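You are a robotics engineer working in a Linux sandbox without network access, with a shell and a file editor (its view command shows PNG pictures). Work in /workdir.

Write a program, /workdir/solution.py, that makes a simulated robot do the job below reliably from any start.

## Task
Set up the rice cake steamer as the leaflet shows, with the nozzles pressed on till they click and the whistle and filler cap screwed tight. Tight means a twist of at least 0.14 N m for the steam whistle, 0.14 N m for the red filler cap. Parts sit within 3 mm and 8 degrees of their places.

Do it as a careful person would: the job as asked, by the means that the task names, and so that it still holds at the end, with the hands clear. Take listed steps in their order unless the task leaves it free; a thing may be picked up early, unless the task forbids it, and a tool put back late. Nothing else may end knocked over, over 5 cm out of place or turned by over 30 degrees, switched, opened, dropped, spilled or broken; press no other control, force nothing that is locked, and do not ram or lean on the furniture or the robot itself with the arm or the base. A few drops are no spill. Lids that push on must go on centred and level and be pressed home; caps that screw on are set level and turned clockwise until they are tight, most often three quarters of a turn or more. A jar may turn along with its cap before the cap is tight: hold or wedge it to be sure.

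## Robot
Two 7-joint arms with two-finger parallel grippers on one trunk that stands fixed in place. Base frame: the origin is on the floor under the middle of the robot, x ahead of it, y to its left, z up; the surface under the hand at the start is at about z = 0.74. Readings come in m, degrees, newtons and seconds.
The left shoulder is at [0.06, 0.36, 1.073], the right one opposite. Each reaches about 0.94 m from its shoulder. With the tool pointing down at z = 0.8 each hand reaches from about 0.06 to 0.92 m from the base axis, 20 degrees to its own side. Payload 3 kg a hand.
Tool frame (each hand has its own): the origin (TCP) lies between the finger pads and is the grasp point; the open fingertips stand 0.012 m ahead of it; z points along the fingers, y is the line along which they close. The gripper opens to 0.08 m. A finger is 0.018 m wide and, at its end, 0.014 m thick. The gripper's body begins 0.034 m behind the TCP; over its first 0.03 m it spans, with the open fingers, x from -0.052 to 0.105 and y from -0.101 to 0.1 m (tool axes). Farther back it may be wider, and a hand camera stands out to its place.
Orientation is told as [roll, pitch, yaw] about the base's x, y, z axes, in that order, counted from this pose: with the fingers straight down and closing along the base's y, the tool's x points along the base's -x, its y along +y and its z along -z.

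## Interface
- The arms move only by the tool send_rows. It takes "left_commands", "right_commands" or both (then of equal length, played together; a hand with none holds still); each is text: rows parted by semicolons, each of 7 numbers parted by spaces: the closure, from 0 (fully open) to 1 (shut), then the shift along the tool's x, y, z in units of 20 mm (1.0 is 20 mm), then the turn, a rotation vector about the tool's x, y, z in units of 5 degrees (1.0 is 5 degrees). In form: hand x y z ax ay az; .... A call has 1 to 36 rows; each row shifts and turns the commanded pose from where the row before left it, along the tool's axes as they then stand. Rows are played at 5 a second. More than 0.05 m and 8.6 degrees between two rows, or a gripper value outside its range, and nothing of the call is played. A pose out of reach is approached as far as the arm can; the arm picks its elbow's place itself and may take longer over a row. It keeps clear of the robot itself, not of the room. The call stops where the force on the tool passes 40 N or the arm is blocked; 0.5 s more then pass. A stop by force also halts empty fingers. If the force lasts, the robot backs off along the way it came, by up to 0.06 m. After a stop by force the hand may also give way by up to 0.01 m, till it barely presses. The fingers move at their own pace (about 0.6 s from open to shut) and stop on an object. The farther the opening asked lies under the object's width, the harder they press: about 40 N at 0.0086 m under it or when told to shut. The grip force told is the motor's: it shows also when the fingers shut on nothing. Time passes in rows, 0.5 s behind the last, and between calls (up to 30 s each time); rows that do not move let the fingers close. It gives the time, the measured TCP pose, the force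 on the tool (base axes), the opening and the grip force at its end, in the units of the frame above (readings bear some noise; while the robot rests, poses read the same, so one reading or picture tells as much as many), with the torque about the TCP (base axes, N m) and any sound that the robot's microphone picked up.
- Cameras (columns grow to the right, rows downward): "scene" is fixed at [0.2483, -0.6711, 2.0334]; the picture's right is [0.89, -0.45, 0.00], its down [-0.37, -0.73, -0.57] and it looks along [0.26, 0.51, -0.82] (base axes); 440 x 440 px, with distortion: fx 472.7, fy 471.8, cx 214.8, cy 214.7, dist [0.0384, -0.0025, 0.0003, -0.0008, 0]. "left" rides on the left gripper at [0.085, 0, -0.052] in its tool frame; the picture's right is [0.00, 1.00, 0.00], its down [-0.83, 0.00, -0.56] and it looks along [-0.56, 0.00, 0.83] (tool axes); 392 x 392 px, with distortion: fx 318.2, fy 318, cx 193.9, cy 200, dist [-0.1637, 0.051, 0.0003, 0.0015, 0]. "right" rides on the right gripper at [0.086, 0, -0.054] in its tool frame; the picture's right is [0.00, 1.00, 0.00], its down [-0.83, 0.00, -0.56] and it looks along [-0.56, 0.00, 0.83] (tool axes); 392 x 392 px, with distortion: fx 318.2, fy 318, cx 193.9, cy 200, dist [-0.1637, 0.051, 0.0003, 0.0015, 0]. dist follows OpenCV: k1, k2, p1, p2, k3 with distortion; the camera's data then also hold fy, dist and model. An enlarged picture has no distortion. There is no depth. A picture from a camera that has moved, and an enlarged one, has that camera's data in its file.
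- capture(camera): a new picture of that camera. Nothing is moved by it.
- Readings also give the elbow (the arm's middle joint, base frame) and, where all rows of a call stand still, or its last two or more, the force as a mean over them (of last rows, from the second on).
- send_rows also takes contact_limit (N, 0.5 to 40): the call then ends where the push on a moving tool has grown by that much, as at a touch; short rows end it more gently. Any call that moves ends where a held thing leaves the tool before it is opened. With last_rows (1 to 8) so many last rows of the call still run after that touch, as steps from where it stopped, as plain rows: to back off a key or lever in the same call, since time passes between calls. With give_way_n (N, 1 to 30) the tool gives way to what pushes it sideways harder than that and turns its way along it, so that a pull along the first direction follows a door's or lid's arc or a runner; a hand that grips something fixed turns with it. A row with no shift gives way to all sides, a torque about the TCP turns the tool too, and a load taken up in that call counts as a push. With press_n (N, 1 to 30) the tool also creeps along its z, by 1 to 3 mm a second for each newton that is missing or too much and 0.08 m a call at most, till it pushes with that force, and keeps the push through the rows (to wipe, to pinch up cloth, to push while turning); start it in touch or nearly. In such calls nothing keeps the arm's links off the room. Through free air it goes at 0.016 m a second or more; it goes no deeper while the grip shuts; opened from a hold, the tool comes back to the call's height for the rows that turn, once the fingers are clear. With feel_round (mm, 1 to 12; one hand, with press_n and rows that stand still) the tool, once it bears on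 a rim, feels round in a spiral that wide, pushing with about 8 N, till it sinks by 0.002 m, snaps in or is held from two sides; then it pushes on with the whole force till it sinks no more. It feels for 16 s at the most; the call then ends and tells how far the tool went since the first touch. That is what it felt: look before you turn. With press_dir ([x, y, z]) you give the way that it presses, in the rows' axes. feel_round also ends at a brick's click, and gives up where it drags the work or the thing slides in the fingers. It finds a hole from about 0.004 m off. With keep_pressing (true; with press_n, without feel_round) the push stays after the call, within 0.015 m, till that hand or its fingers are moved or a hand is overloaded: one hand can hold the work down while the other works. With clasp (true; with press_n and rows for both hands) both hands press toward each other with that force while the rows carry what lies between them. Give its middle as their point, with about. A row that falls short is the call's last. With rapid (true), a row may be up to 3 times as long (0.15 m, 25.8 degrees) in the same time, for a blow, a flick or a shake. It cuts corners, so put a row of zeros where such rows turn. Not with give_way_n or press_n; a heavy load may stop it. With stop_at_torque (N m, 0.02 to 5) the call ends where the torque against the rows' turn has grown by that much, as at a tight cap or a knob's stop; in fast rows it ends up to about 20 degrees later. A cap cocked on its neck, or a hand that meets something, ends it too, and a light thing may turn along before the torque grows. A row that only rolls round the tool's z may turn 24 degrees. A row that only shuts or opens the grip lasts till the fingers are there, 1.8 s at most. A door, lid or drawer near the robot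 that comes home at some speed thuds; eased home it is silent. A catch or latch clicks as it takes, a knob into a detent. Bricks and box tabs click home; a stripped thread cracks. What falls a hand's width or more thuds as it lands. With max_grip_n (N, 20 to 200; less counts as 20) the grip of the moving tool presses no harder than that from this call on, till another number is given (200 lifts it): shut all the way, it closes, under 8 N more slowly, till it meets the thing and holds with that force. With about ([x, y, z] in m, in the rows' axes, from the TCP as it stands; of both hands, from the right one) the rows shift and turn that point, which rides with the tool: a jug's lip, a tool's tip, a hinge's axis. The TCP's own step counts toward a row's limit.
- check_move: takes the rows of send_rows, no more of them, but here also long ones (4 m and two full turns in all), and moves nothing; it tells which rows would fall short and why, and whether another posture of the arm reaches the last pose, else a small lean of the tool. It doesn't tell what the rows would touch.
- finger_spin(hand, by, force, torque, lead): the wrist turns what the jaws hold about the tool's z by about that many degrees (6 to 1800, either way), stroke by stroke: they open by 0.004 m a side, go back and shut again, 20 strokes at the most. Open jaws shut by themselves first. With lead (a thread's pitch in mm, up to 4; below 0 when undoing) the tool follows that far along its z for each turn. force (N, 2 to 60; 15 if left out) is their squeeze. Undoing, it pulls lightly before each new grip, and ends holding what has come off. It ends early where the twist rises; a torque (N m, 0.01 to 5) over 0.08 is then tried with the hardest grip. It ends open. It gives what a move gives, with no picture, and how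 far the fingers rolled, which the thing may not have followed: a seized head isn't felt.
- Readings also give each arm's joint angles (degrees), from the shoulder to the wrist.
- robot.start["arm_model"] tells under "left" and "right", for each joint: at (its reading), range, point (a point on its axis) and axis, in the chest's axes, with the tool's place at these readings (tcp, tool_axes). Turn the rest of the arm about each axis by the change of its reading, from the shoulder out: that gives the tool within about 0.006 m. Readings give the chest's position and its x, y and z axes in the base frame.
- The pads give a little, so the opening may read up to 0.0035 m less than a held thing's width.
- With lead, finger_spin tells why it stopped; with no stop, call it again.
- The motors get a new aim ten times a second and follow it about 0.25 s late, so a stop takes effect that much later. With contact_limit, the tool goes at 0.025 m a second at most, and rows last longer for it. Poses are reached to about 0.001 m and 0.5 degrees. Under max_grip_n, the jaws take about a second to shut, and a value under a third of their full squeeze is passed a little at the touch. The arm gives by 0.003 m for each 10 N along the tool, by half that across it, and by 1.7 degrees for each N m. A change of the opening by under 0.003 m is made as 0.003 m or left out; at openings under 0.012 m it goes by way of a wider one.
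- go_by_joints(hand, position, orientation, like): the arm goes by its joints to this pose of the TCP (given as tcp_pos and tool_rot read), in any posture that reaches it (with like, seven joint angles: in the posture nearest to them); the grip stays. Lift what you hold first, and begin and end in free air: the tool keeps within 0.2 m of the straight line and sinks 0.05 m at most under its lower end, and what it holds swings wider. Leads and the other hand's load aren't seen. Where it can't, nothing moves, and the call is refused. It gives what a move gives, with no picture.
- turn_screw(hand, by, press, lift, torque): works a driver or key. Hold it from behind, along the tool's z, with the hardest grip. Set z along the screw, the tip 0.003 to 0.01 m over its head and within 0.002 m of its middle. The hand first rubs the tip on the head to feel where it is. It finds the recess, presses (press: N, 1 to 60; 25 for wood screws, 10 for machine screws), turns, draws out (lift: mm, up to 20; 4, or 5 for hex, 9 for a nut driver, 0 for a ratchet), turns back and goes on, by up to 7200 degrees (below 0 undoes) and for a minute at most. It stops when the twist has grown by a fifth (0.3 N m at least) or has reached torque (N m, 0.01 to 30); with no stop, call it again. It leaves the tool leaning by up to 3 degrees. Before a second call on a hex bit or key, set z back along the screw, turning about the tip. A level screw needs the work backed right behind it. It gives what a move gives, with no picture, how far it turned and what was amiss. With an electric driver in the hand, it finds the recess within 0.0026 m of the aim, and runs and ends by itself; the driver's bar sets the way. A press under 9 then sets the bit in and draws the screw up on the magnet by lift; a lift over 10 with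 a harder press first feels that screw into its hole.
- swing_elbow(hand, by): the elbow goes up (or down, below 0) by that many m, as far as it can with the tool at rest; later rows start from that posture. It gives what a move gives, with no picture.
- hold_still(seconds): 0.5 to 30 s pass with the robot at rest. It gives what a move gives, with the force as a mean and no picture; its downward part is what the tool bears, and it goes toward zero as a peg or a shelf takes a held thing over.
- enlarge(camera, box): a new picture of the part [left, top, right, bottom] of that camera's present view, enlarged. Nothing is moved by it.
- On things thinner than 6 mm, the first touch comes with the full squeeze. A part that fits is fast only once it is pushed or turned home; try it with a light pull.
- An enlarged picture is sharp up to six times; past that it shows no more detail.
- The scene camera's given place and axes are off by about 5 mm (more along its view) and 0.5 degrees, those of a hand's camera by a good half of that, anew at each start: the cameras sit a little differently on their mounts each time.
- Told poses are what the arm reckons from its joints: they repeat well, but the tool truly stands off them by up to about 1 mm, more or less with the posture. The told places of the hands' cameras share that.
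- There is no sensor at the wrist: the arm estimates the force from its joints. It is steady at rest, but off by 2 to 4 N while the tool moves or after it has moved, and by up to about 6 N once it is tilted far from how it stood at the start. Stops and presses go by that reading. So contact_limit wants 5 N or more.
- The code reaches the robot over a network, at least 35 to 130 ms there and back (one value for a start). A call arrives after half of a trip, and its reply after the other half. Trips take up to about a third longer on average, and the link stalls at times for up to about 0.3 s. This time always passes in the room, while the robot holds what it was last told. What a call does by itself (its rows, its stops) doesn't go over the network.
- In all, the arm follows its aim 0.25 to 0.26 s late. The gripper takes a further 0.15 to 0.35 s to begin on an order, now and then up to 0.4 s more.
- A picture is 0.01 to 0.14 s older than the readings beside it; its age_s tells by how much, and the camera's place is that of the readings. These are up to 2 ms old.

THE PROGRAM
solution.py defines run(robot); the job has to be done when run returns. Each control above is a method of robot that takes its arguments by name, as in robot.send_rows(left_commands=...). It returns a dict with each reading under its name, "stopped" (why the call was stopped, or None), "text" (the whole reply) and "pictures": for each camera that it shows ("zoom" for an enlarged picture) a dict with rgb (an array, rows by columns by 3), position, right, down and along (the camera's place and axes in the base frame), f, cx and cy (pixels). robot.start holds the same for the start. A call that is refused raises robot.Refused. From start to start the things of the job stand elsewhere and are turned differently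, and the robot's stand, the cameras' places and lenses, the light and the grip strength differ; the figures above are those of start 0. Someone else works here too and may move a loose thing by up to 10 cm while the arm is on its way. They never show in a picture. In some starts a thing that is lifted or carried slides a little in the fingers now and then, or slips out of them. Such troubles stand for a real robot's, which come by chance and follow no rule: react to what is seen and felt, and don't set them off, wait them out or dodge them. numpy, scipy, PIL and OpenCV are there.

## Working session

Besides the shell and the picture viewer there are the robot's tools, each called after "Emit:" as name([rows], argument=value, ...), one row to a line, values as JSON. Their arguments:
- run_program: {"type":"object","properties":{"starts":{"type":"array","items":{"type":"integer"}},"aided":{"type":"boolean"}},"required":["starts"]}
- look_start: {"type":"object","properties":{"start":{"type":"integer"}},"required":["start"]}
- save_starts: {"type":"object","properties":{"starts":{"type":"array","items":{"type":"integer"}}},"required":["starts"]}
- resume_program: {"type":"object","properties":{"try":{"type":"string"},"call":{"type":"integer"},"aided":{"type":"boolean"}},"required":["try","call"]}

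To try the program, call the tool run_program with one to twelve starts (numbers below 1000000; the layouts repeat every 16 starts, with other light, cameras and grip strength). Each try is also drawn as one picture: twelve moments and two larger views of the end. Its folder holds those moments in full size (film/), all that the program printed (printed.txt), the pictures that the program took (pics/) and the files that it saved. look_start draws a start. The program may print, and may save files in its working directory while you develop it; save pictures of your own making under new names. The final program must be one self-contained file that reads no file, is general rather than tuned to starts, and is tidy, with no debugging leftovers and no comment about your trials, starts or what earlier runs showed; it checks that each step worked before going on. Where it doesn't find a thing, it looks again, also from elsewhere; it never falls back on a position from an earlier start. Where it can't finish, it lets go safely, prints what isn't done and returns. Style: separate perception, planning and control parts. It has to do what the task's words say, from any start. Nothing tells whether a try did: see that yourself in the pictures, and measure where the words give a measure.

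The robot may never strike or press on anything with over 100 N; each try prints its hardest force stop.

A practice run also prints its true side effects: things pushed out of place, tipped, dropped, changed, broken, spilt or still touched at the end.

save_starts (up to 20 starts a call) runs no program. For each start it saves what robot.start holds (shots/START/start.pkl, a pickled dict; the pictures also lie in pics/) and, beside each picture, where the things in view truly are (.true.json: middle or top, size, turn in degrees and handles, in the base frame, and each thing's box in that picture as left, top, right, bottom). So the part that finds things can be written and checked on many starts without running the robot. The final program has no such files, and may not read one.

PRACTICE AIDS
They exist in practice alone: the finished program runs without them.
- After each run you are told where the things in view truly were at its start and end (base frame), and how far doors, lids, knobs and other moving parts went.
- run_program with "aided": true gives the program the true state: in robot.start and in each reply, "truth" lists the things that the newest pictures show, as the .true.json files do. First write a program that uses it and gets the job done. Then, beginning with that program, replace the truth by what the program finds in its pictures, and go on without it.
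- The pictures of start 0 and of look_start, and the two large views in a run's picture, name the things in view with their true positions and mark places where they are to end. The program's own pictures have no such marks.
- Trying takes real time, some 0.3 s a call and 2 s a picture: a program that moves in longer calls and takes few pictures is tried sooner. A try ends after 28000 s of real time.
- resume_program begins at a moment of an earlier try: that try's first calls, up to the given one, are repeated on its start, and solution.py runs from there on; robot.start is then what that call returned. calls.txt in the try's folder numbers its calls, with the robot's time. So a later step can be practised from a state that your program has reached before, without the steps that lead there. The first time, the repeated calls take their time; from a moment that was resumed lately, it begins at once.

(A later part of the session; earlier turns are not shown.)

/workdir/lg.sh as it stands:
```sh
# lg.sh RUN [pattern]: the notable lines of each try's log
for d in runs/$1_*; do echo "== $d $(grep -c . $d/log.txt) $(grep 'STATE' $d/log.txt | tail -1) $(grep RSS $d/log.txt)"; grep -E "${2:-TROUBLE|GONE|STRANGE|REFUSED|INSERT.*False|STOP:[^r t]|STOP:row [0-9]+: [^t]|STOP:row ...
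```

```bash
cd /workdir && cat src/40_reach.py src/42_plan.py
```

```text
# ======================================================================================================
# Planning
# ======================================================================================================

class Chain:
    """The kinematics of one arm."""
    EASY_POSTURE = np.array([0, 20, 0, 115, 0, 45, 0.0])

    def __init__(self, start, side):
        model = start['arm_model'][side]
        chest, tool = shift(*start['chest position']), shift(*model['tcp'])
        chest[:3, :3], tool[:3, :3] = np.transpose(start['chest axes']), np.transpose(model['tool_axes'])
        self.tool = chest @ tool
        self.points = transform(chest, model['point'])
        self.axes = unit(np.array(model['axis']) @ chest[:3, :3].T)
        self.zero = np.array(model['at'])
        self.low, self.high = np.transpose(model['range'])
        self.shoulder = self.points[0]
        self.sense = -np.sign(self.axes[0, 2])

    def forward(self, angles):
        """For rows of joint angles: the tool's poses, and the joints' places and axes."""
        frames = np.tile(np.eye(4), (len(angles), 1, 1))
        step, points, axes = frames.copy(), [], []
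        for point, axis, angle in zip(self.points, self.axes, np.radians(angles - self.zero).T):
            points.append(frames[:, :3, :3] @ point + frames[:, :3, 3])
            axes.append(frames[:, :3, :3] @ axis)
            step[:, :3, :3] = Rotation.from_rotvec(angle[:, None] * axis).as_matrix()
            step[:, :3, 3] = point - step[:, :3, :3] @ point
            frames = frames @ step
        return frames @ self.tool, np.stack(points, 1), np.stack(axes, 1)

    def lean_and_yaw(self, pose):
        """The tool's lean from straight down (a rotation vector), and its yaw within the wrist's travel."""
        lean = unit(np.cross(-Z, pose[:3, 2])) * np.radians(angle_between(-Z, pose[:3, 2]))
        yaw = heading(-Rotation.from_rotvec(-lean).apply(pose[:3, 0]))
        middle = heading(pose[:3, 3] - self.shoulder) + self.sense * (self.low[6] + self.high[6]) / 2
        return lean, middle + wrap(yaw - middle)

    def postures(self, poses):
        """For each pose: the joint angles that reach it with the elbow up (nan if none do), and the joints' places."""
        easy = np.tile(self.EASY_POSTURE, (len(poses), 1))
        for row, pose in zip(easy, poses):
            bearing = heading(pose[:3, 3] - self.shoulder)
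            row[[0, 6]] = self.sense * np.array([-bearing, self.lean_and_yaw(pose)[1] - bearing])
        angles = easy.copy()
        for _ in range(18):
            tools, points, axes = self.forward(angles)
            spin = Rotation.from_matrix(poses[:, :3, :3] @ tools[:, :3, :3].transpose(0, 2, 1)).as_rotvec()
            error = np.c_[poses[:, :3, 3] - tools[:, :3, 3], 0.3 * spin]
            slopes = np.concatenate([np.cross(axes, tools[:, None, :3, 3] - points), 0.3 * axes], 2)
            normal = slopes.transpose(0, 2, 1) @ slopes + (1e-4 + 0.02 * length(error))[:, None, None] * np.eye(6)
            step = np.degrees(slopes @ np.linalg.solve(normal, error[..., None]))[..., 0]
            angles += step / np.maximum(1, np.abs(step).max(1, keepdims=True) / 25)
        angles[length(error) > 0.5 * MM] = np.nan
        return angles, points

    def between(self, start, end, step=0.045, turn_step=8.0):
        """Poses along a straight line, turning the way round that the wrist can follow."""
        (lean0, yaw0), (lean1, yaw1) = self.lean_and_yaw(start), self.lean_and_yaw(end)
        turned = abs(yaw1 - yaw0) + np.degrees(length(lean1 - lean0))
        count = 1 + int(max(length(end[:3, 3] - start[:3, 3]) / step, turned / turn_step))
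        return [nudged(turn(Z, yaw0 + s * (yaw1 - yaw0)) @ FINGERS_DOWN,
                       np.r_[start[:3, 3] + s * (end[:3, 3] - start[:3, 3]), lean0 + s * (lean1 - lean0)])
                for s in np.arange(1, count + 1) / count]


class Relief:
    """The heights of all that stands on the table. What lies over them can be reached from straight above."""
    CORNER, CELLS = np.array([-0.1, -1.0]), (1400, 2100)
    MARGINS = (1, 2, 4, 7, 12)      # mm of room to the side, as the cells are 1 mm wide

    def __init__(self, table, things):
        heights = np.full(self.CELLS, 1000, np.int16)
        cv2.fillConvexPoly(heights, self.polygon(table), 0)
        cv2.polylines(heights, [self.polygon(table)], True, 0, 260)
        heights[:int((table[:, 0].min() - self.CORNER[0]) / MM)] = 0
        hulls = [transform(thing.pose, hull) for thing in things for hull in thing.kind.shape.hulls]
        for hull in sorted(hulls, key=lambda hull: hull[:, 2].max()):
            cv2.fillConvexPoly(heights, self.polygon(hull), round((hull[:, 2].max() - TABLE_Z) / MM))
        self.table = table
        self.layers = [cv2.dilate(heights, disc(margin)) for margin in self.MARGINS]

    def polygon(self, points):
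        return cv2.convexHull(np.int32(np.rint((points[:, :2] - self.CORNER) / MM))[:, ::-1].copy())

    def height_over(self, points, layer=-1):
        cells = np.clip(np.rint((points[..., :2] - self.CORNER) / MM).astype(int), 0, np.subtract(self.CELLS, 1))
        return points[..., 2] - TABLE_Z - MM * self.layers[layer][cells[..., 0], cells[..., 1]]

    def room(self, points):
        """How many mm the points could go to any side without meeting something."""
        for layer in reversed(range(len(self.MARGINS))):
            points = points[self.height_over(points, layer) < 0]
            if not len(points):
                return self.MARGINS[layer]
        return 0

    def free_spots(self, chains, radius, count=5):
        """The best places on the table for a thing of that radius: roomy ones that both arms reach with ease."""
        free = np.uint8(self.layers[0][::10, ::10] == 0)
        free &= cv2.fillConvexPoly(np.zeros_like(free), self.polygon(self.table) // 10, 1)
        room = cv2.distanceTransform(free, cv2.DIST_L2, 5) * 10 * MM
        places = self.CORNER + np.stack(np.indices(room.shape), -1) * 10 * MM
        arms = sum(np.abs(length(places - chain.shoulder[:2]) - 0.53) < 0.2 for chain in chains)
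        worth = (np.minimum(room, radius + 0.1) + 0.1 * places[..., 0] + 0.08 * arms) * (arms > 0) * (room > 0.04)
        spots = []
        while len(spots) < count and worth.max() > 0:
            spots.append(places.reshape(-1, 2)[worth.argmax()])
            worth[length(places - spots[-1]) < 0.08] = 0
        return spots


@functools.lru_cache(maxsize=32)
def hand_points(opening):
    return np.vstack([Shape(boxes=finger_boxes(opening)).surface(3 * MM), GRIPPER_BODY.surface(9 * MM)])


def pose_costs(chains, relief, poses, openings):
    """How awkward it is for each arm (rows) to bring its hand down to each pose (columns); inf where it can't."""
    ball = 0.06 * unit(np.array([p for p in itertools.product((-1, 0, 1), repeat=3) if any(p)], float))
    costs = np.full((len(chains), len(poses)), np.inf)
    rooms = [relief.room(transform(pose, points[::16])) and relief.room(transform(pose, points))
             for pose, points in zip(poses, map(hand_points, np.broadcast_to(openings, len(poses))))]
    clear = np.flatnonzero(rooms)
    for row, chain in zip(costs, chains) if len(clear) else ():
        for i, angles, joints in zip(clear, *chain.postures(np.array(poses)[clear])):
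            elbow, wrist = joints[3], joints[4]
            spare = min(np.min(angles - chain.low), np.min(chain.high - angles), angles[3] - 25)
            lean = angle_between(poses[i][:3, 2], -Z)
            if spare > 12 and wrist[0] > 0.18 and lean < 76:
                forearm = np.vstack([wrist + share * (elbow - wrist) + ball for share in (0, 0.2, 0.4)])
                room = min(rooms[i], relief.room(forearm))
                row[i] = 12 / room + 25 / spare + lean / 12 if room else np.inf
    return costs


def route(chain, relief, start, end, points, step=0.045):
    """Tool poses up from the start, over all that is between and down to the end, for a tool with these points."""
    across = [start, *chain.between(start, end, step / 3.1, 2.6)]
    needed = np.array([pose[2, 3] - relief.height_over(transform(pose, points)).min() for pose in across]) + 0.025
    needed = np.maximum(maximum_filter1d(needed, 11, mode='nearest'), [pose[2, 3] for pose in across])
    heights = np.minimum(np.maximum.accumulate(needed), np.maximum.accumulate(needed[::-1])[::-1])
    raised = [shift(z=height - pose[2, 3]) @ pose for pose, height in zip(across, heights)]
    stops = [start, *raised[:-1:3], raised[-1], end]
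    return [pose for a, b in zip(stops, stops[1:]) if not np.allclose(a, b) for pose in chain.between(a, b, step)]
@dataclass
class Grasp:
    tool: np.ndarray
    hold: np.ndarray    # the thing's pose in the tool's frame
    width: float        # of the thing between the shut pads
    opening: float      # of the fingers on their way down
    cost: float
    side: str = ''


@dataclass
class Transfer:
    thing: Thing = None
    grasp: Grasp = None
    goals: tuple = ()   # the thing's poses that would do, the easiest first
    cost: float = np.inf
    ending: str = 'set down'    # or 'mount', or 'slide' for a thing that is not lifted


PLAY = 9 * MM       # how much wider than a thing the fingers open
SPINS = range(0, 360, 15)
# Ever more thorough searches for a grasp. Each tries turns round the thing, leans of the hand, shifts (mm) of
# the pads off the thing's axis, and slopes of the line along which the fingers close.
SEARCHES = ((SPINS, (0, -8, 8, -16, 16, -26, 26, -38, 38, 46, 54), (0,), (0,)),
            (np.arange(0, 360, 7.5), range(-40, 56, 5), (0, -3.5, 3.5), (0,)),
            (np.arange(0, 360, 7.5), range(-30, 51, 8), (0, -3.5, 3.5), (-8, 8)))


def tool_at(point, closing, lean, offset, width, floor):
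    """The tool with its pads round the point, or as near as the floor lets the fingertips."""
    up = unit(Z - closing * closing[2])
    tool = shift(*point)
    tool[:3, :3] = np.c_[np.cross(closing, up), closing, up]
    tool = tool @ FINGERS_DOWN @ shift(offset * MM) @ turn(Y, lean) @ shift(z=-PAD_MIDDLE)
    lowest = tool[2, 3] - np.abs(tool[2, :3]) @ (9 * MM, (width + PLAY) / 2 + 14 * MM, 12.3 * MM)
    return shift(z=max(floor + 2.5 * MM - lowest, 0)) @ tool


def grip_lines(thing, spins):
    """The level lines along which the fingers can close on the thing: across its axis, or from end to end.

    Each is (the thing's pose, spun to match; point; direction; width; cost).
    """
    kind, pose = thing.kind, thing.pose
    level = np.cross(Z, pose[:3, 2])
    if length(level) > 0.1 and kind is not LID:
        spins = heading(level @ pose[:3, :3]) + np.array([-90, 90])
    for spin in spins:
        spun = pose @ shift(*np.multiply(kind.grip_axis, MM)) @ turn(Z, spin)
        for rank, (height, width) in enumerate(np.multiply(kind.grips, MM)):
            cost = 2 * abs(np.sin(np.radians(spin))) if kind is LID else rank
            yield pose if kind is LID else spun, transform(spun, height * Z), spun[:3, 1], width, cost
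        along = np.cross(spun[:3, 1], Z)
        ends = (transform(pose, kind.shape.corners) - thing.middle) @ along
        if abs(tilt_of(pose) - 90) < 12 and np.ptp(ends) + PLAY < FULL_OPENING:
            yield spun, thing.middle + along * (ends.min() + ends.max()) / 2, along, round(np.ptp(ends), 4), 3


def grasps(thing, spins=SPINS, leans=(0,), offsets=(0,), slopes=(0,)):
    """The ways to take the thing, with the hand leaning about the line along which its fingers close.

    On a lying rod they may close aslant, as they swing it square.
    """
    shape = thing.kind.shape
    surface = transform(thing.pose, shape.surface(3 * MM))
    floor = transform(thing.pose, shape.corners)[:, 2].min()
    for line, lean, offset in itertools.product(grip_lines(thing, spins), leans, offsets):
        pose, point, closing, width, cost = line
        tool, opening = tool_at(point, closing, lean, offset, width, floor), width + PLAY
        hold = inverse(tool) @ pose
        if point[2] < floor + 4.5 * MM or not hand_clears(thing.kind, tuple(np.round(hold, 4).flat), width):
            continue
        rod = tilt_of(pose) > 75 and shape.radius > 1.6 * width
        for slant, slope in itertools.product((0, -20, 20, -35, 35, -50, 50) if rod else (0,), slopes):
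            if slant or slope:
                skewed = unit(transform(turn(Z, slant), closing) + np.radians(slope) * Z)
                tool = tool_at(point, skewed, lean, offset, width, floor)
                near = transform(inverse(tool), surface)
                reach = np.abs(near[np.abs(near @ np.cross(tool[2, :3], Y)) < 16 * MM, 1]).max()
                opening = np.ceil((2 * reach + PLAY) / 0.002) * 0.002
            if opening <= FULL_OPENING:
                yield Grasp(tool, hold, width, opening, cost + abs(slant) / 9 + abs(offset) / 3 + abs(slope) / 2)


@functools.lru_cache(maxsize=256)
def hand_clears(kind, hold, width):
    """Whether the hand touches the thing that it holds with nothing but its pads."""
    points = transform(inverse(np.reshape(hold, (4, 4))), hand_points(width + 2 * MM))
    near = length(points - kind.shape.middle) < kind.shape.radius + 5 * MM
    return np.all(kind.shape.distance(points[near]) > 0.5 * MM)


def come_to_rest(kind, pose):
    """The pose that a thing takes when it is let go on the table in this one."""
    if tilt_of(pose) > kind.sway + 1:
        return pose
    return shift(*pose[:2, 3], TABLE_Z) @ turn(Z, heading(pose[:3, 0]))


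def cheapest(choices, default=Transfer()):
    return min(choices, key=lambda choice: choice.cost, default=default)


class Planner:
    """Chooses what is carried next, by which hand and in which grasp."""
    EASY = 4.5      # the cost up to which a grasp needs no second thought
    DETOUR = 3      # the cost of setting something down on the way
    SLIDE = 0.03    # how far the steamer is slid to make room

    def __init__(self, chains, scene):
        self.chains, self.scene = chains, scene

    def relief(self, *left_out):
        return Relief(self.scene.table, [thing for thing in self.scene.things if thing not in left_out])

    def picks(self, thing, relief):
        """The grasps that an arm has room for, the easiest first."""
        picks = []
        for search in SEARCHES:
            options = list(grasps(thing, *search))
            costs = pose_costs(self.chains.values(), relief, [g.tool for g in options], [g.opening for g in options])
            picks += [replace(grasp, side=side, cost=grasp.cost + cost) for side, row in zip(self.chains, costs)
                      for grasp, cost in zip(options, row) if cost < np.inf]
            if sum(pick.cost < self.EASY or search is not SEARCHES[0] for pick in picks) > 3:
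                break
        return sorted(picks, key=lambda pick: pick.cost)

    def put(self, thing, grasp, goals, relief):
        """The transfer of a thing that is held in this grasp."""
        tools = [goal @ inverse(grasp.hold) for goal in goals]
        costs = pose_costs([self.chains[grasp.side]], relief, tools, grasp.width + PLAY)[0]
        return Transfer(thing, grasp, [goals[i] for i in np.argsort(costs)], grasp.cost + costs.min(initial=np.inf))

    def transfer(self, thing, picks, goals, relief):
        """The easiest way to bring a thing to one of the goals."""
        best, tried = Transfer(), set()
        for grasp in itertools.takewhile(lambda grasp: grasp.cost + 1 < best.cost, picks):
            hold = (grasp.side, *np.round(grasp.hold, 3).flat)
            if hold not in tried:
                tried.add(hold)
                best = cheapest([best, self.put(thing, grasp, goals, relief)])
        return best

    def grasp_in_place(self, kind, pose, relief):
        """The easiest grasp from straight above of a part on its seat, or None."""
        options = [grasp for grasp in grasps(Thing(kind, pose)) if not grasp.cost]
        costs = pose_costs(self.chains.values(), relief, [g.tool for g in options], options[0].opening)
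        return cheapest([replace(grasp, side=side, cost=cost) for side, row in zip(self.chains, costs)
                         for grasp, cost in zip(options, row) if cost < np.inf], None)

    def seat_goals(self, kind, seat):
        """The poses of a part on its seat. The lid goes on so that its two threads can be reached."""
        place = self.scene.place(kind, seat)
        if kind is not LID:
            return [place @ turn(Z, spin) for spin in SPINS]
        goals, relief = [place, place @ turn(Z, 180)], self.relief(self.scene.the(LID))
        return [goal for goal in goals
                if all(self.grasp_in_place(part, goal @ shift(*np.multiply(part.seats[0], MM)), relief)
                       for part in (CAP, WHISTLE))] or goals

    def table_goals(self, kind, tilt, relief):
        """Poses of a tilted thing at free places. A thing that stays lying is laid so that it can be stood up."""
        rest = shift(z=TABLE_Z + 4 * MM * (kind is CAP)) @ resting(kind.shape, tilt)
        spots, surface = relief.free_spots(self.chains.values(), kind.shape.radius), kind.shape.surface(6 * MM)
        goals = [shift(*spot) @ turn(Z, bearing) @ rest for spot in spots for bearing in SPINS[::2]]
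        goals = [goal for goal in goals if relief.room(transform(goal, surface) + MM * Z) > 7]
        righting = [grasp for grasp in grasps(Thing(kind, rest), leans=(-26,)) if grasp.hold[2, 2] < 0.2]
        if abs(tilt) <= kind.sway or not goals or not righting:
            return goals
        grasp = min(righting, key=lambda grasp: grasp.cost + grasp.hold[2, 2])
        tools = [goal @ inverse(rest) @ grasp.tool for goal in goals]
        costs = pose_costs(self.chains.values(), relief, tools, grasp.opening).min(0)
        return [goal for goal, cost in zip(goals, costs) if cost <= costs.min() + 1]

    def staging(self, thing, picks, relief):
        """A transfer to a free place on the table, where the thing then stands as nearly upright as can be."""
        kind = thing.kind
        standing = [np.linspace(-kind.sway, kind.sway, 5 if kind.sway > 20 else 3)] if kind.sway else []
        for tilts in standing + [(-rest, rest) for rest in kind.rests[1:]] if picks else ():
            options = [self.transfer(thing, picks, self.table_goals(kind, tilt, relief), relief) for tilt in tilts]
            best = cheapest(replace(option, cost=option.cost + 2 * bool(tilt)) for option, tilt in zip(options, tilts))
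            if best.thing:
                return best
        return Transfer()

    def laying_down(self, thing, grasp):
        """A transfer of a held thing to the table: as for staging if the hand can do that, else at any tilt."""
        relief = self.relief(thing)
        best = self.staging(thing, [grasp], relief)
        return best if best.thing else cheapest(
            self.transfer(thing, [grasp], self.table_goals(thing.kind, tilt, relief), relief) for tilt in SPINS)

    def relief_round(self, thing, seat, *ignored):
        """The relief for bringing a thing to the seat. The fingers may touch the nozzle that it goes onto."""
        bearer = self.scene.bearer(thing.kind, seat)
        return self.relief(thing, *ignored, bearer if bearer.kind is NOZZLE else None)

    def mounting(self, thing, grasp, seat):
        """The transfer of a held part to its seat."""
        return self.put(thing, grasp, self.seat_goals(thing.kind, seat), self.relief_round(thing, seat))

    def toward_seat(self, thing, seat, ignored=()):
        """The first transfer on the thing's easiest way to the seat, with the cost of the whole way."""
        kind, relief = thing.kind, self.relief_round(thing, seat, *ignored)
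        picks, goals = self.picks(thing, relief), self.seat_goals(kind, seat)
        direct = replace(self.transfer(thing, picks, goals, relief), ending='mount')
        staging = Transfer() if direct.cost < 2 * self.EASY else self.staging(thing, picks, relief)
        if staging.thing:
            staged = Thing(kind, come_to_rest(kind, staging.goals[0]))
            onward = self.transfer(staged, self.picks(staged, relief), goals, relief).cost
            righted = tilt_of(staged.pose) < tilt_of(thing.pose) - 20
            staging.cost += self.DETOUR + min(onward, 30 if righted else np.inf)
        return cheapest([direct, staging])

    def clearing(self, thing, seat):
        """A transfer that takes one of the parts which hem the thing in to a free place. The pusher goes last."""
        near = [other for other in self.scene.loose(*PARTS) if 0 < length(other.middle - thing.middle) < 0.2]
        for movable in [other for other in near if other.kind is not PUSHER], near:
            while movable and (wish := self.toward_seat(thing, seat, movable)).thing:
                hand = transform(wish.grasp.tool, hand_points(wish.grasp.opening))
                in_way = [other for other in movable if Relief(self.scene.table, [other]).room(hand) < 7]
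                transfer = cheapest(map(self.aside, in_way))
                if transfer.thing or not in_way:
                    return replace(transfer, cost=transfer.cost + self.DETOUR + wish.cost)
                movable = [other for other in movable if other not in in_way]
        return Transfer()

    def aside(self, thing):
        thing = self.scene.topmost(thing)
        relief = self.relief(thing)
        return self.staging(thing, self.picks(thing, relief), relief)

    def sliding(self, thing):
        """A transfer that slides the steamer, by the lid's knob, a little away from a thing that it hems in."""
        scene = self.scene
        lid, boiler, relief = scene.the(LID), scene.the(BOILER), self.relief(thing, *scene.steamer())
        if not scene.mounted or not self.picks(thing, self.relief(*scene.steamer(), *scene.loose(*PARTS))):
            return Transfer()
        walls = transform(boiler.pose, BOILER.shape.surface(6 * MM))
        away = heading(walls[length(walls - thing.middle).argmin()] - thing.middle)
        moves = [shift(*transform(turn(Z, away + aside), self.SLIDE * X)) for aside in (0, -25, 25, -50, 50)]
        goals = [move @ lid.pose for move in moves if relief.room(transform(move, walls) + 3 * MM * Z) > 1
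                 and length(transform(move, boiler.middle) - scene.first_seen[BOILER]) < 1.4 * self.SLIDE]
        return replace(self.transfer(lid, self.picks(lid, self.relief(lid)), goals[:1], relief), ending='slide')

    def next_transfer(self, things, seat):
        """What to carry next so that one of the things gets to the seat."""
        bare = [thing for thing in things if self.scene.topmost(thing) is thing]
        best = cheapest(self.toward_seat(thing, seat) for thing in bare) if bare else self.aside(things[0])
        if not best.thing or best.grasp.cost > self.EASY + self.DETOUR:
            best = cheapest([best, *(self.clearing(thing, seat) for thing in bare)])
        return best if best.thing else self.sliding(things[0])


def post(x, y, lean, yaw=0):
    return shift(x, y, TABLE_Z + 0.43) @ turn(Z, yaw) @ turn(Y, lean) @ FINGERS_DOWN


# Tool poses from which the hands' cameras see the whole table between them, and where an idle hand waits.
LOOKOUTS = {'left': [post(0.48, 0.24, 30), post(0.67, 0.22, 15), post(0.68, 0.54, 15), post(0.48, 0.55, 30)],
            'right': [post(0.48, -0.08, 30), post(0.65, -0.10, 15), post(0.68, -0.40, 15), post(0.48, -0.40, 30)]}
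OTHER_LOOKOUTS = {'left': [post(0.36, 0.30, 32), post(0.78, 0.30, 35), post(0.75, 0.60, 22, 25),
                           post(0.45, 0.66, 30, 30)],
                  'right': [post(0.36, -0.05, 32), post(0.75, -0.05, 35), post(0.78, -0.35, 22),
                            post(0.38, -0.35, 32, -20)]}
PARKED = {'left': post(0.36, 0.50, 10), 'right': post(0.36, -0.40, 10)}
```

```bash
cd /workdir && cat src/20_view.py src/30_find.py
```

```text
# ======================================================================================================
# Perception
# ======================================================================================================

class View:
    """An undistorted picture, the pose of its camera, and the bodies that ride in front of that camera."""

    def __init__(self, picture, camera, blockers=()):
        self.rgb = np.ascontiguousarray(picture['rgb'], np.uint8)
        self.focal = picture['f']
        self.centre = np.array([picture['cx'], picture['cy']]) - 0.5
        self.size = np.array(self.rgb.shape[1::-1])
        self.camera = camera
        self.eye = camera[:3, 3]
        self.blockers = list(blockers)
        smooth = cv2.GaussianBlur(self.rgb.astype(np.float32) / 255, (0, 0), 0.8)
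        self.lab = cv2.cvtColor(smooth, cv2.COLOR_RGB2Lab)
        self.masks = {}

    def has(self, tint):
        """Which pixels are of the tint."""
        if not self.masks:
            red, green, blue = cv2.split(cv2.GaussianBlur(self.rgb.astype(np.float32) / 255, (0, 0), 1.2) + 0.03)
            tints = cv2.merge([np.log(green / red), np.log(green / blue), np.minimum(np.maximum(red, green) - 0.03, 1)])
            self.masks = {each: cv2.inRange(tints, *np.array(each, float)) > 0 for each in TINTS}
        return self.masks[tint]

    def project(self, points):
        local = (points - self.eye) @ self.camera[:3, :3]
        return self.centre + self.focal * local[..., :2] / np.maximum(local[..., 2:], 0.005)

    def ray(self, pixels):
        pixels = np.asarray(pixels, float)
        local = np.concatenate([(pixels - self.centre) / self.focal, np.ones_like(pixels[..., :1])], -1)
        return unit(local @ self.camera[:3, :3].T)

    def at_height(self, pixels, z):
        rays = self.ray(pixels)
        return self.eye + rays * (z - self.eye[2]) / np.minimum(rays[..., 2:], -1e-3)

    def inside(self, pixels, border=0):
        return np.all((pixels >= border) & (pixels <= self.size - 1 - border), -1)

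    def pixel_size(self, points):
        return np.maximum((points - self.eye) @ self.camera[:3, 2], 0.02) / self.focal

    def shows(self, points, others=(), border=4):
        """Which of the points lie in the picture with none of the (shape, pose) bodies before them."""
        shown = self.inside(self.project(points), border)
        for shape, pose in [*self.blockers, *others]:
            back = inverse(pose)
            shown[shown] = ~shape.hides(transform(back, points[shown]), transform(back, self.eye), 0.8 * MM)
        return shown

    def outline(self, shape, pose, corner=0, size=None):
        """The pixels that the body covers, in the whole picture or in a square window of it."""
        mask = np.zeros((size, size) if size else self.rgb.shape[:2], np.uint8)
        for hull in shape.hulls:
            pixels = np.clip(self.project(transform(pose, hull)) - corner, -3000, 3000)
            cv2.fillConvexPoly(mask, cv2.convexHull(np.int32(pixels * 8)), 1, shift=3)
        return mask


def sample(image, pixels):
    """The image's values at an array (rows, columns, 2) of pixel places."""
    return cv2.remap(image, pixels.astype(np.float32), None, cv2.INTER_LINEAR, borderMode=cv2.BORDER_REPLICATE)


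def dottedness(shape, pose, view, shifts=np.zeros((1, 3))):
    """How clearly the body's ring of holes shows after each of the shifts, from 0 to 1; a half if it faces away."""
    if unit(view.eye - pose[:3, 3]) @ pose[:3, 2] < 0.35:
        return np.full(len(shifts), 0.5)
    z, radius, count = shape.dots
    rings = transform(pose, circle(0, 0, z * MM, radius * MM, 4 * count)) + shifts[:, None]
    power = np.abs(np.fft.rfft(sample(view.lab, view.project(rings))[..., 0])) ** 2
    return np.minimum(1.2 * power[:, count - 1:count + 2].sum(1) / (power[:, 2:].sum(1) + 1000), 1)


class Trace:
    """The edges of a body that one view should show, and the search for them in that view."""
    LEAST_CONTRAST = 1.2

    def __init__(self, shape, pose, view, others):
        self.shape, self.view = shape, view
        self.pixel = float(view.pixel_size(transform(pose, shape.middle)))
        spacing = max(3 * self.pixel, MM, shape.radius / 70)
        points, directions = shape.edges(transform(inverse(pose), view.eye), spacing)
        shown = view.shows(transform(pose, points), others)
        self.points, self.directions = points[shown], directions[shown]

    def pixels(self, pose):
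        return self.view.project(transform(pose, self.points))

    def normals(self, pose):
        ahead = self.view.project(transform(pose, self.points + 0.1 * MM * self.directions))
        return unit(ahead - self.pixels(pose))[:, ::-1] * (-1, 1)

    def contrast(self, pose, width):
        """The colour's rate of change across each edge point, at offsets of up to width pixels."""
        normals = self.normals(pose)
        offsets = np.arange(-np.ceil(width) - 1, np.ceil(width) + 1.1, 0.5)
        places = self.pixels(pose)[:, None] + offsets[:, None] * normals[:, None]
        along = (normals[:, ::-1] * (-1, 1))[:, None]
        colours = sum(sample(self.view.lab, places + k * along) for k in (-1.2, 0, 1.2)) / 3
        return offsets[1:-1], length(colours[:, 2:] - colours[:, :-2])

    def shift_scores(self, pose, shifts, blur):
        """How well the edges match the picture after each of the shifts."""
        normals, pixels = self.normals(pose), self.pixels(pose)
        moved = self.view.project(transform(pose, self.points) + shifts[:, None])
        across = np.einsum('sij,ij->si', moved - pixels, normals)
        offsets, contrast = self.contrast(pose, np.abs(across).max() + 1)
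        spread = max(2 * blur / self.pixel, 1.0)
        peaks = np.where(local_peaks(contrast), np.tanh((contrast / 4) ** 2) + contrast / 20, 0).astype(np.float32)
        score = cv2.dilate(peaks, np.ones((1, 2 * int(spread / 2) + 1), np.uint8))
        score = cv2.GaussianBlur(score, (2 * int(2 * spread) + 1, 1), spread / 2)
        index = np.clip(np.rint((across - offsets[0]) * 2).astype(int), 0, len(offsets) - 1)
        scores = score[np.arange(len(pixels)), index].sum(1)
        return scores * (1 + dottedness(self.shape, pose, self.view, shifts)) if self.shape.dots else scores

    def matches(self, pose, slack):
        """For each edge point the offset (pixels) of the likeliest edge near it, and that edge's contrast."""
        width = max(slack / self.pixel, 1.5)
        offsets, contrast = self.contrast(pose, width + 0.5)
        liking = np.where(local_peaks(contrast) & (contrast > self.LEAST_CONTRAST), contrast, 0)
        best = (liking * np.exp(-(offsets / width) ** 2)).argmax(1).clip(1, len(offsets) - 2)
        rows = np.arange(len(best))
        before, peak, after = (contrast[rows, best + k] for k in (-1, 0, 1))
        fine = np.clip(0.25 * (after - before) / np.maximum(2 * peak - before - after, 1e-6), -0.25, 0.25)
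        return offsets[best] + fine, liking[rows, best]


def local_peaks(values):
    peaks = np.zeros(values.shape, bool)
    peaks[:, 1:-1] = (values[:, 1:-1] >= values[:, :-2]) & (values[:, 1:-1] > values[:, 2:])
    return peaks


@dataclass
class Fit:
    pose: np.ndarray
    support: float = 0.0    # the share of the expected edge points that the pictures show
    count: int = 0          # the number of expected edge points


def freedom(shifts=(0, 0, 0), turns=(0, 0, 0), axes=np.eye(3)):
    """How far a pose may be off along (mm) and about (degrees) the axes: one column for each way."""
    both = np.kron(np.eye(2), axes) * np.r_[np.multiply(shifts, MM), np.radians(turns)]
    return both[:, length(both.T) > 0]


def fit_edges(shape, guess, views, ways, search=0.0, others=(), slack=1.5 * MM):
    """Moves the body from the guess, within the ways that it is free in, until its edges lie on the pictures'.

    With search, it first tries all shifts up to that size along the first two ways.
    """
    def traced(pose):
        return [t for t in (Trace(shape, pose, view, others) for view in views) if len(t.points) > 3]

    def posed(amounts):
        return nudged(guess @ shift(*shape.middle), ways @ amounts) @ shift(*-shape.middle)

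    amounts = np.zeros(ways.shape[1])
    traces = traced(guess)
    if search and traces:
        steps = np.linspace(-search, search, 2 * int(np.clip(search / (0.5 * MM), 3, 15)) + 1)
        grid = np.array(list(itertools.product(steps, steps))) / length(ways.T[:2])
        scores = sum(t.shift_scores(guess, grid @ ways[:3, :2].T, steps[1] - steps[0]) for t in traces)
        amounts[:2] = grid[scores.argmax()]
        traces = traced(posed(amounts))
    if not traces:
        return Fit(guess)
    for width in slack * np.array([1, 1, 0.7, 0.5, 0.35, 0.3]):
        pose = posed(amounts)
        tried = [posed(amounts + 1e-3 * step) for step in np.eye(len(amounts))]
        normal, pull = np.eye(len(amounts)), -amounts
        for trace in traces:
            offsets, contrast = trace.matches(pose, width)
            pixels, normals = trace.pixels(pose), trace.normals(pose)
            slopes = np.array([np.einsum('ij,ij->i', trace.pixels(p) - pixels, normals) for p in tried]).T * 1e3
            tolerance = max(0.5 * width / trace.pixel, 0.7)
            noise = max(0.3 * MM / trace.pixel, 1.0)
            weights = np.tanh((contrast / 4) ** 2) / (1 + (offsets / tolerance) ** 2) / noise ** 2
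            normal = normal + slopes.T @ (weights[:, None] * slopes)
            pull = pull + slopes.T @ (weights * offsets)
        amounts = amounts + np.linalg.solve(normal, pull)
    pose, hits = posed(amounts), []
    for trace in traces:
        offsets, contrast = trace.matches(pose, 0.5 * MM)
        hits.extend((contrast > 0) & (np.abs(offsets) < max(0.45 * MM / trace.pixel, 1.0)))
    return Fit(pose, float(np.mean(hits)), len(hits))
def bodies(things, *left_out):
    return [thing.body for thing in things if thing not in left_out]


def overlaps(part, things):
    """Whether the part's core lies inside one of the things, so that it can't be true."""
    core = part.kind.shape.middle + 0.4 * (part.kind.shape.corners - part.kind.shape.middle)
    return any(shape.distance(transform(inverse(pose) @ part.pose, core)).min() < 0 for shape, pose in bodies(things))


def find_table(views):
    """The outline of the green table top."""
    points = []
    for view in views:
        green = cv2.morphologyEx(np.uint8(view.has(GREEN)), cv2.MORPH_OPEN, disc(4))
        for contour in cv2.findContours(green, cv2.RETR_EXTERNAL, cv2.CHAIN_APPROX_SIMPLE)[0]:
            if cv2.contourArea(contour) > 0.05 * green.size:
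                points.extend(view.at_height(contour[:, 0], TABLE_Z)[:, :2])
    return cv2.convexHull(np.float32(points))[:, 0].astype(float) if points else None


def unblocked(view):
    blocked = sum(view.outline(*body) for body in view.blockers)
    return cv2.dilate(blocked, disc(5)) == 0


def big_guesses(kind, views, table, foot):
    """The poses, with the foot at that height, at which a big thing's top best covers a patch of its tint."""
    cell, (ahead, half_x, half_y, top) = 4 * MM, np.multiply(kind.face, MM)
    corner = table.min(0) - 0.05
    places = corner + cell * np.stack(np.indices(np.int32((np.ptp(table, axis=0) + 0.1) / cell)), -1)
    votes = np.zeros((*places.shape[:2], 2))
    for view in views:
        pixels = view.project(np.dstack([places, np.full(places.shape[:2], foot + top)]))
        layers = np.dstack([view.has(kind.tint), unblocked(view)]).astype(np.uint8)
        tinted, free = np.moveaxis(sample(layers, pixels), 2, 0) * view.inside(pixels)
        votes += np.dstack([tinted * free, free])
    on_table = cv2.fillConvexPoly(np.zeros(places.shape[:2]), np.int32((table - corner) / cell)[:, ::-1].copy(), 1)
    patches = np.float32(on_table * votes[..., 0] / (votes[..., 1] + 0.01))
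    offsets = cell * (np.stack(np.indices((121, 121)), -1) - 60)
    best, yaws = np.full(patches.shape, -1.0), np.zeros(patches.shape)
    for yaw in range(0, 180, 2):
        beyond = (np.abs(offsets @ turn(Z, yaw)[:2, :2]) - (half_x, half_y)).max(2)
        inside, around = beyond < 0, (beyond > 0) & (beyond < 14 * MM)
        score = cv2.filter2D(patches, -1, inside / inside.sum() - around / around.sum(), borderType=cv2.BORDER_CONSTANT)
        yaws[score > best], best = yaw, np.maximum(best, score)
    for _ in range(3):
        peak = np.unravel_index(best.argmax(), best.shape)
        for yaw in yaws[peak], yaws[peak] + 180:
            yield shift(*places[peak], foot) @ turn(Z, yaw) @ shift(-ahead)
        best[length(places - places[peak]) < 0.06] = -1


def find_big(kind, views, table, others, feet=(0,)):
    """A big thing with its foot at one of the heights (mm) over the table, or None."""
    best = Fit(None)
    sway = 3 if kind is LID else 0
    for foot in feet:
        for guess in big_guesses(kind, views, table, TABLE_Z + foot * MM):
            fit = fit_edges(kind.shape, guess, views, freedom((9, 9, 0), (0, 0, 3)), 14 * MM, others, 4 * MM)
            fit = fit_edges(kind.shape, fit.pose, views, freedom((3, 3, 3), (sway, sway, 1)), 0, others, 3 * MM)
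            singly = [fit_edges(kind.shape, fit.pose, [view], freedom((2, 2, 1), (0, 0, 0.3)), 0, others, 3 * MM)
                      for view in views]
            fit.support = sum(each.support * each.count for each in singly) / (sum(each.count for each in singly) + 20)
            best = max(best, fit, key=lambda each: each.support)
            if best.support > 0.85:
                return Thing(kind, best.pose)
    return Thing(kind, best.pose) if best.support > 0.55 else None


@dataclass
class Spot:
    """A patch of a view that has the tint of a part."""
    view: View
    pixel: np.ndarray
    area: float
    tints: list


class PartFinder:
    """Accounts for what the views show on the table, part by part."""

    def __init__(self, views, table, things):
        self.views, self.things = views, []
        self.unexplained = {view: unblocked(view) & self.over_table(view, table) for view in views}
        for thing in things:
            self.add(thing)

    @staticmethod
    def over_table(view, table):
        places = view.at_height(np.stack(np.indices(view.size[::-1])[::-1], -1)[::8, ::8], TABLE_Z)[..., :2]
        inward = unit(np.roll(table, -1, 0) - table)[:, ::-1] * (-1, 1)
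        inside = (places @ inward.T - np.sum(table * inward, 1)).min(2) > 15 * MM
        return cv2.resize(np.uint8(inside), tuple(view.size), interpolation=cv2.INTER_NEAREST) > 0

    def add(self, thing):
        self.things.append(thing)
        for view in self.views:
            covered = cv2.dilate(view.outline(*thing.body), disc(min(3 * MM / view.pixel_size(thing.middle), 12))) > 0
            self.unexplained[view] &= ~covered if thing.kind is LEAFLET else ~(covered & view.has(thing.kind.tint))

    def spots(self, view):
        tints = {kind.tint for kind in PARTS}
        pixel = view.pixel_size(view.at_height(view.size / 2, TABLE_Z))
        odd = np.uint8(self.unexplained[view] & np.any([view.has(tint) for tint in tints], 0))
        depth = cv2.distanceTransform(cv2.morphologyEx(odd, cv2.MORPH_CLOSE, disc(1.6 * MM / pixel)), cv2.DIST_L2, 5)
        labels = cv2.connectedComponents(np.uint8(depth > 2 * MM / pixel))[1]
        for label, box in enumerate(find_objects(labels), 1):
            patch = labels[box] == label
            if depth[box][patch].max() > 3.5 * MM / pixel:
                middle = np.mean(np.nonzero(patch), 1) + (box[0].start, box[1].start)
                present = [tint for tint in tints if view.has(tint)[box][patch].mean() > 0.2]
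                yield Spot(view, middle[::-1], patch.sum() * pixel ** 2, present)

    def floors_under(self, spot):
        """The heights of the surfaces on which what shows at the spot may rest."""
        floors = [TABLE_Z]
        for thing in (thing for thing in self.things if thing.kind in (LID, RACK, CAP, NOZZLE)):
            top = transform(thing.pose, thing.kind.shape.corners)[:, 2].max()
            if thing.kind.face:
                top = thing.pose[2, 3] + thing.kind.face[3] * MM
            points = np.array([spot.view.at_height(spot.pixel, top + rise) - rise * Z for rise in (0.005, 0.04)])
            near = thing.kind.shape.distance(transform(inverse(thing.pose), points)).min() < 15 * MM
            if near and min(abs(top - floor) for floor in floors) > 8 * MM:
                floors.append(top)
        return floors

    def guesses(self, spot, upright):
        """The upright, or else the tipped, parts whose outlines best cover the spot."""
        guesses = [guess for kind in self.wanted() if kind.tint in spot.tints
                   for floor in self.floors_under(spot) for tilt in kind.rests if (tilt == 0) == upright
                   for guess in self.best_bearings(spot, kind, shift(z=floor) @ resting(kind.shape, tilt))]
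        guesses.sort(key=lambda guess: -guess[0])
        return [thing for score, thing in guesses[:8] if score > 0.4 * guesses[0][0] > 0]

    def best_bearings(self, spot, kind, rest):
        """The scores and parts for the two turns of the resting part that best cover the spot."""
        view, height = spot.view, transform(rest, kind.shape.middle)[2]
        centre = view.at_height(spot.pixel, height)
        pixel = view.pixel_size(centre)
        half, play = int(1.3 * kind.shape.radius / pixel), int((0.7 * kind.shape.radius + 8 * MM) / pixel)
        corner = np.int32(spot.pixel) - half
        tinted, free, green = self.windows(view, kind, corner - play, 2 * (half + play))
        evidence, tried = np.float32(tinted * free - 0.4 * green - 0.15), []
        for bearing in range(0, 360, 15) if 1 < tilt_of(rest) < 179 else (0,):
            pose = shift(*centre[:2]) @ turn(Z, bearing) @ rest
            outline = np.float32(view.outline(kind.shape, pose, corner, 2 * half))
            _, score, _, place = cv2.minMaxLoc(cv2.matchTemplate(evidence, outline, cv2.TM_CCORR))
            pose = shift(*view.at_height(spot.pixel + place - play, height) - centre) @ pose
            if kind.shape.dots:
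                shifts = 0.8 * MM * np.array(list(itertools.product(range(-8, 9), range(-8, 9), [0])))
                dots = dottedness(kind.shape, pose, view, shifts)
                score *= 0.3 + dots.max()
                pose = shift(*shifts[dots.argmax()]) @ pose if dots.max() > 0.6 else pose
            tried.append((score, Thing(kind, pose)))
        scores = np.array([score for score, _ in tried])
        peaks = np.flatnonzero(scores >= np.max([np.roll(scores, step) for step in (-2, -1, 1, 2)], 0))
        return [tried[i] for i in peaks[np.argsort(-scores[peaks])][:2]]

    def windows(self, view, kind, corner, size):
        """In a square of the view: the pixels of the part's tint, the unexplained ones, and the table's."""
        return [cv2.warpAffine(mask.view(np.uint8), np.c_[np.eye(2), -corner], (size, size), flags=cv2.INTER_NEAREST)
                for mask in (view.has(kind.tint), self.unexplained[view], view.has(GREEN))]

    def likeness(self, kind, fit, view):
        """How much the view looks like the part at the fitted pose, from 0 to 1."""
        middle = transform(fit.pose, kind.shape.middle)
        pixel = view.pixel_size(middle)
        half = int((1.3 * kind.shape.radius + 5 * MM) / pixel)
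        corner = np.int32(view.project(middle)) - half
        tinted, free, green = self.windows(view, kind, corner, 2 * half)
        away = cv2.distanceTransform(1 - view.outline(kind.shape, fit.pose, corner, 2 * half), cv2.DIST_L2, 3)
        inside, around = away == 0, (away > 1.5) & (away < 1.5 + 3 * MM / pixel)
        coloured = min(((tinted * free)[inside].sum() + 5) / (0.3 * free[inside].sum() + 5), 1)
        filled = (1 - green[inside].mean()) * coloured * fit.count / (fit.count + 5)
        dots = 0.55 + 0.6 * dottedness(kind.shape, fit.pose, view)[0] if kind.shape.dots else 1
        return np.sqrt(fit.support * filled) * (1 - (tinted * free)[around].mean()) * dots

    def confirm(self, guess, first):
        """Fits a part, guessed from one view, to all the views. Gives how sure that is, and the part."""
        kind, others = guess.kind, bodies(self.things)
        fits = {first: fit_edges(*guess.body, [first], freedom((4, 4, 0), (0, 0, 10)), 5 * MM, others, 2 * MM)}
        found = Thing(kind, fits[first].pose)
        if fits[first].count < 15 or self.likeness(kind, fits[first], first) < 0.35:
            return 0, found
        for view in self.views:
            if view is not first and view.shows(found.middle[None], others, 20)[0]:
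                fits[view] = fit_edges(*found.body, [view], freedom((4, 4, 0)), 6 * MM, others)
        normal, pull, rays = np.outer(Z, Z) / 4, np.zeros(3), []
        for view, fit in fits.items():
            ray = unit(found.middle - view.eye)
            rays.append((np.eye(3) - np.outer(ray, ray), fit.pose[:3, 3] - found.pose[:3, 3]))
            normal, pull = normal + rays[-1][0], pull + rays[-1][0] @ rays[-1][1]
        move = np.linalg.solve(normal, pull)
        scatter = np.mean([length(across @ (offset - move)) ** 2 for across, offset in rays]) / (8 * MM) ** 2
        likeness = np.average([self.likeness(kind, fit, view) for view, fit in fits.items()],
                              weights=[fit.count for fit in fits.values()])
        return likeness * np.exp(-scatter), Thing(kind, shift(*move) @ found.pose)

    def sureness(self, guess):
        """Like confirm, for a part that is expected at a place; it starts from the nearest view that shows it."""
        for view in sorted(self.views, key=lambda view: view.pixel_size(guess.middle)):
            if len(Trace(*guess.body, view, bodies(self.things)).points) >= 15:
                return self.confirm(guess, view)
        return 0, guess

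    def wanted(self):
        return [kind for kind in PARTS if sum(thing.kind is kind for thing in self.things) < len(kind.seats)]

    def find(self):
        """The parts that show besides the known things."""
        known = len(self.things)
        for rack in [thing for thing in self.things if thing.kind is RACK and PUSHER in self.wanted()]:
            holes = [self.sureness(Thing(PUSHER, rack.pose @ shift(x * MM, 0, 4 * MM))) for x in RACK_HOLES]
            sureness, pusher = max(holes, key=lambda each: each[0])
            if sureness > 0.7:
                self.add(pusher)
        while self.wanted() and self.explain_spots():
            pass
        return self.things[known:]

    def explain_spots(self):
        """Adds the parts that the spots surely are, and then the likeliest others. Tells whether there were any."""
        before, doubtful = len(self.things), []
        spots = [spot for view in self.views for spot in self.spots(view)]
        for spot in sorted(spots, key=lambda spot: (not spot.view.inside(spot.pixel, 40), -spot.area)):
            ray = spot.view.ray(spot.pixel)
            if any(length(np.cross(ray, thing.middle - spot.view.eye)) < 0.8 * thing.kind.shape.radius
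                   for thing in self.things[before:]):
                continue
            for guess in (guess for upright in (True, False) for guess in self.guesses(spot, upright)):
                sureness, part = self.confirm(guess, spot.view)
                if sureness > 0.8:
                    self.add(part)
                    break
                doubtful.append((sureness + 0.04 * (tilt_of(part.pose) < 1), part))
        sure = len(self.things)
        for sureness, part in sorted(doubtful, key=lambda each: -each[0]):
            alone = all(length(part.middle - other.middle) > 0.05 for other in self.things[sure:])
            if sureness > 0.5 and alone and part.kind in self.wanted() and not overlaps(part, self.things):
                self.add(part)
        return len(self.things) > before
```

Emit:
run_program(starts=[16,18])

```text
start 16: the program ran to its end; ended at 1126 s after 948 calls; force stops 0; side effects: none; picture: runs/016_start16/film.png
truly, at the start (base frame, m): steamer boiler middle [0.535, 0.176, 0.782], turned -2.0 degrees; steamer lid middle [0.755, 0.415, 0.76], turned -90.0 degrees; cake strainer middle [0.495, -0.131, 0.748], turned -65.0 degrees; bamboo mould middle [0.811, -0.265, 0.776], turned -147.0 degrees; cake strainer middle [0.592, -0.286, 0.748], turned 9.0 degrees; bamboo mould middle [0.456, -0.299, 0.776], turned -53.0 degrees; cake strainer middle [0.591, 0.013, 0.748], turned -149.0 degrees; bamboo mould middle [0.442, -0.379, 0.776], turned -153.0 degrees; cake strainer middle [0.59, -0.338, 0.748], turned 70.0 degrees; bamboo mould middle [0.743, -0.235, 0.776], turned -5.0 degrees; cake pusher middle [0.653, -0.283, 0.803], turned -93.0 degrees; steam nozzle middle [0.572, 0.414, 0.749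], turned -160.0 degrees; steam nozzle middle [0.783, 0.63, 0.749], turned 122.0 degrees; steam nozzle middle [0.641, 0.516, 0.749], turned 113.0 degrees; steam nozzle middle [0.499, 0.581, 0.749], turned -122.0 degrees; steam whistle middle [0.75, -0.132, 0.75], turned 114.0 degrees
truly, at the end (base frame, m): steamer boiler middle [0.535, 0.176, 0.782], turned -2.0 degrees; steamer lid middle [0.535, 0.177, 0.837], turned 178.0 degrees; bamboo mould middle [0.505, 0.21, 0.868], turned -77.0 degrees; bamboo mould middle [0.626, 0.206, 0.868], turned 50.0 degrees; cake strainer middle [0.566, 0.208, 0.849], turned 131.0 degrees; bamboo mould middle [0.445, 0.212, 0.868], turned -35.0 degrees; bamboo mould middle [0.566, 0.208, 0.868], turned -22.0 degrees; cake pusher middle [0.426, 0.145, 0.887], turned 58.0 degrees; steam nozzle middle [0.566, 0.208, 0.838], turned -69.0 degrees; steam nozzle middle [0.447, 0.212, 0.837], turned 120.0 degrees; steam nozzle middle [0.626, 0.205, 0.837], turned 68.0 degrees; steam nozzle middle [0.507, 0.21, 0.838], turned 161.0 degrees; steam whistle middle [0.479, 0.145, 0.858], turned -55.0 degrees; red filler cap middle [0.624, 0.14, 0.835], turned 113.0 degrees
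Trouble with the whistle: the whistle does not sit where it should.
Trouble with the nozzle: the left arm did not get where it was sent (stopped in row 7 (left hand): the held thing left the tool; the commanded pose is now the measured one).
Trouble with the nozzle: the nozzle does not sit where it should.
Trouble with the strainer: the strainer does not sit where it should.
Trouble with the mould: things near the mould have moved.
Trouble with the mould: the mould does not sit where it should.
The steamer is set up.

start 18: the program ran to its end; ended at 1181 s after 924 calls; force stops 0; side effects: none; picture: runs/016_start18/film.png
truly, at the start (base frame, m): steamer boiler middle [0.585, 0.186, 0.782], turned 92.0 degrees; steamer lid middle [0.699, 0.574, 0.76], turned 149.0 degrees; cake strainer middle [0.839, -0.309, 0.748], turned -36.0 degrees; bamboo mould middle [0.75, 0.043, 0.776], turned -86.0 degrees; cake strainer middle [0.565, -0.228, 0.748], turned -171.0 degrees; bamboo mould middle [0.715, -0.31, 0.776], turned -92.0 degrees; cake strainer middle [0.73, 0.099, 0.748], turned 30.0 degrees; bamboo mould middle [0.397, 0.044, 0.776], turned 115.0 degrees; cake strainer middle [0.488, -0.07, 0.748], turned 27.0 degrees; bamboo mould middle [0.915, -0.277, 0.776], turned -28.0 degrees; cake pusher middle [0.608, -0.23, 0.803], turned -83.0 degrees; steam nozzle middle [0.344, 0.247, 0.749], turned -27.0 degrees; steam nozzle middle [0.718, 0.295, 0.749], turned 27.0 degrees; steam nozzle middle [0.498, 0.387, 0.749], turned 84.0 degrees; steam nozzle middle [0.436, 0.252, 0.749], turned 39.0 degrees; steam whistle middle [0.66, -0.145, 0.75], turned -47.0 degrees
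truly, at the end (base frame, m): steamer boiler middle [0.585, 0.187, 0.782], turned 92.0 degrees; steamer lid middle [0.584, 0.186, 0.837], turned 92.0 degrees; bamboo mould middle [0.613, 0.277, 0.868], turned 15.0 degrees; bamboo mould middle [0.618, 0.096, 0.868], turned -13.0 degrees; cake strainer middle [0.616, 0.217, 0.848], turned -81.0 degrees; bamboo mould middle [0.617, 0.157, 0.868], turned 175.0 degrees; bamboo mould middle [0.616, 0.217, 0.868], turned 30.0 degrees; cake pusher middle [0.545, 0.294, 0.887], turned 128.0 degrees; steam nozzle middle [0.619, 0.097, 0.837], turned -40.0 degrees; steam nozzle middle [0.613, 0.277, 0.837], turned 59.0 degrees; steam nozzle middle [0.615, 0.217, 0.837], turned 78.0 degrees; steam nozzle middle [0.617, 0.157, 0.837], turned 40.0 degrees; steam whistle middle [0.549, 0.24, 0.858], turned -179.0 degrees; red filler cap middle [0.554, 0.095, 0.835], turned 84.0 degrees
Trouble with the whistle: the whistle is not where it was.
Trouble with the mould: things near the mould have moved.
Trouble with the mould: the left arm did not get where it was sent (stopped in row 8 (left hand): the held thing left the tool; the commanded pose is now the measured one).
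Trouble with the mould: things near the mould have moved.
Trouble with the mould: the nozzle is not where it was.
The steamer is set up.
```

```bash
cd /workdir && bash lg.sh 016 'TROUBLE|GONE|STRANGE|REFUSED|INSERT|STOP:[^r t]|STOP:row [0-9]+: [^t]|STOP:row [0-9]+: th|reach|thud|crack|SURVEY|TWIST|PLAN' 200
```

```text
lg.sh: line 2: unexpected EOF while looking for matching `''
```

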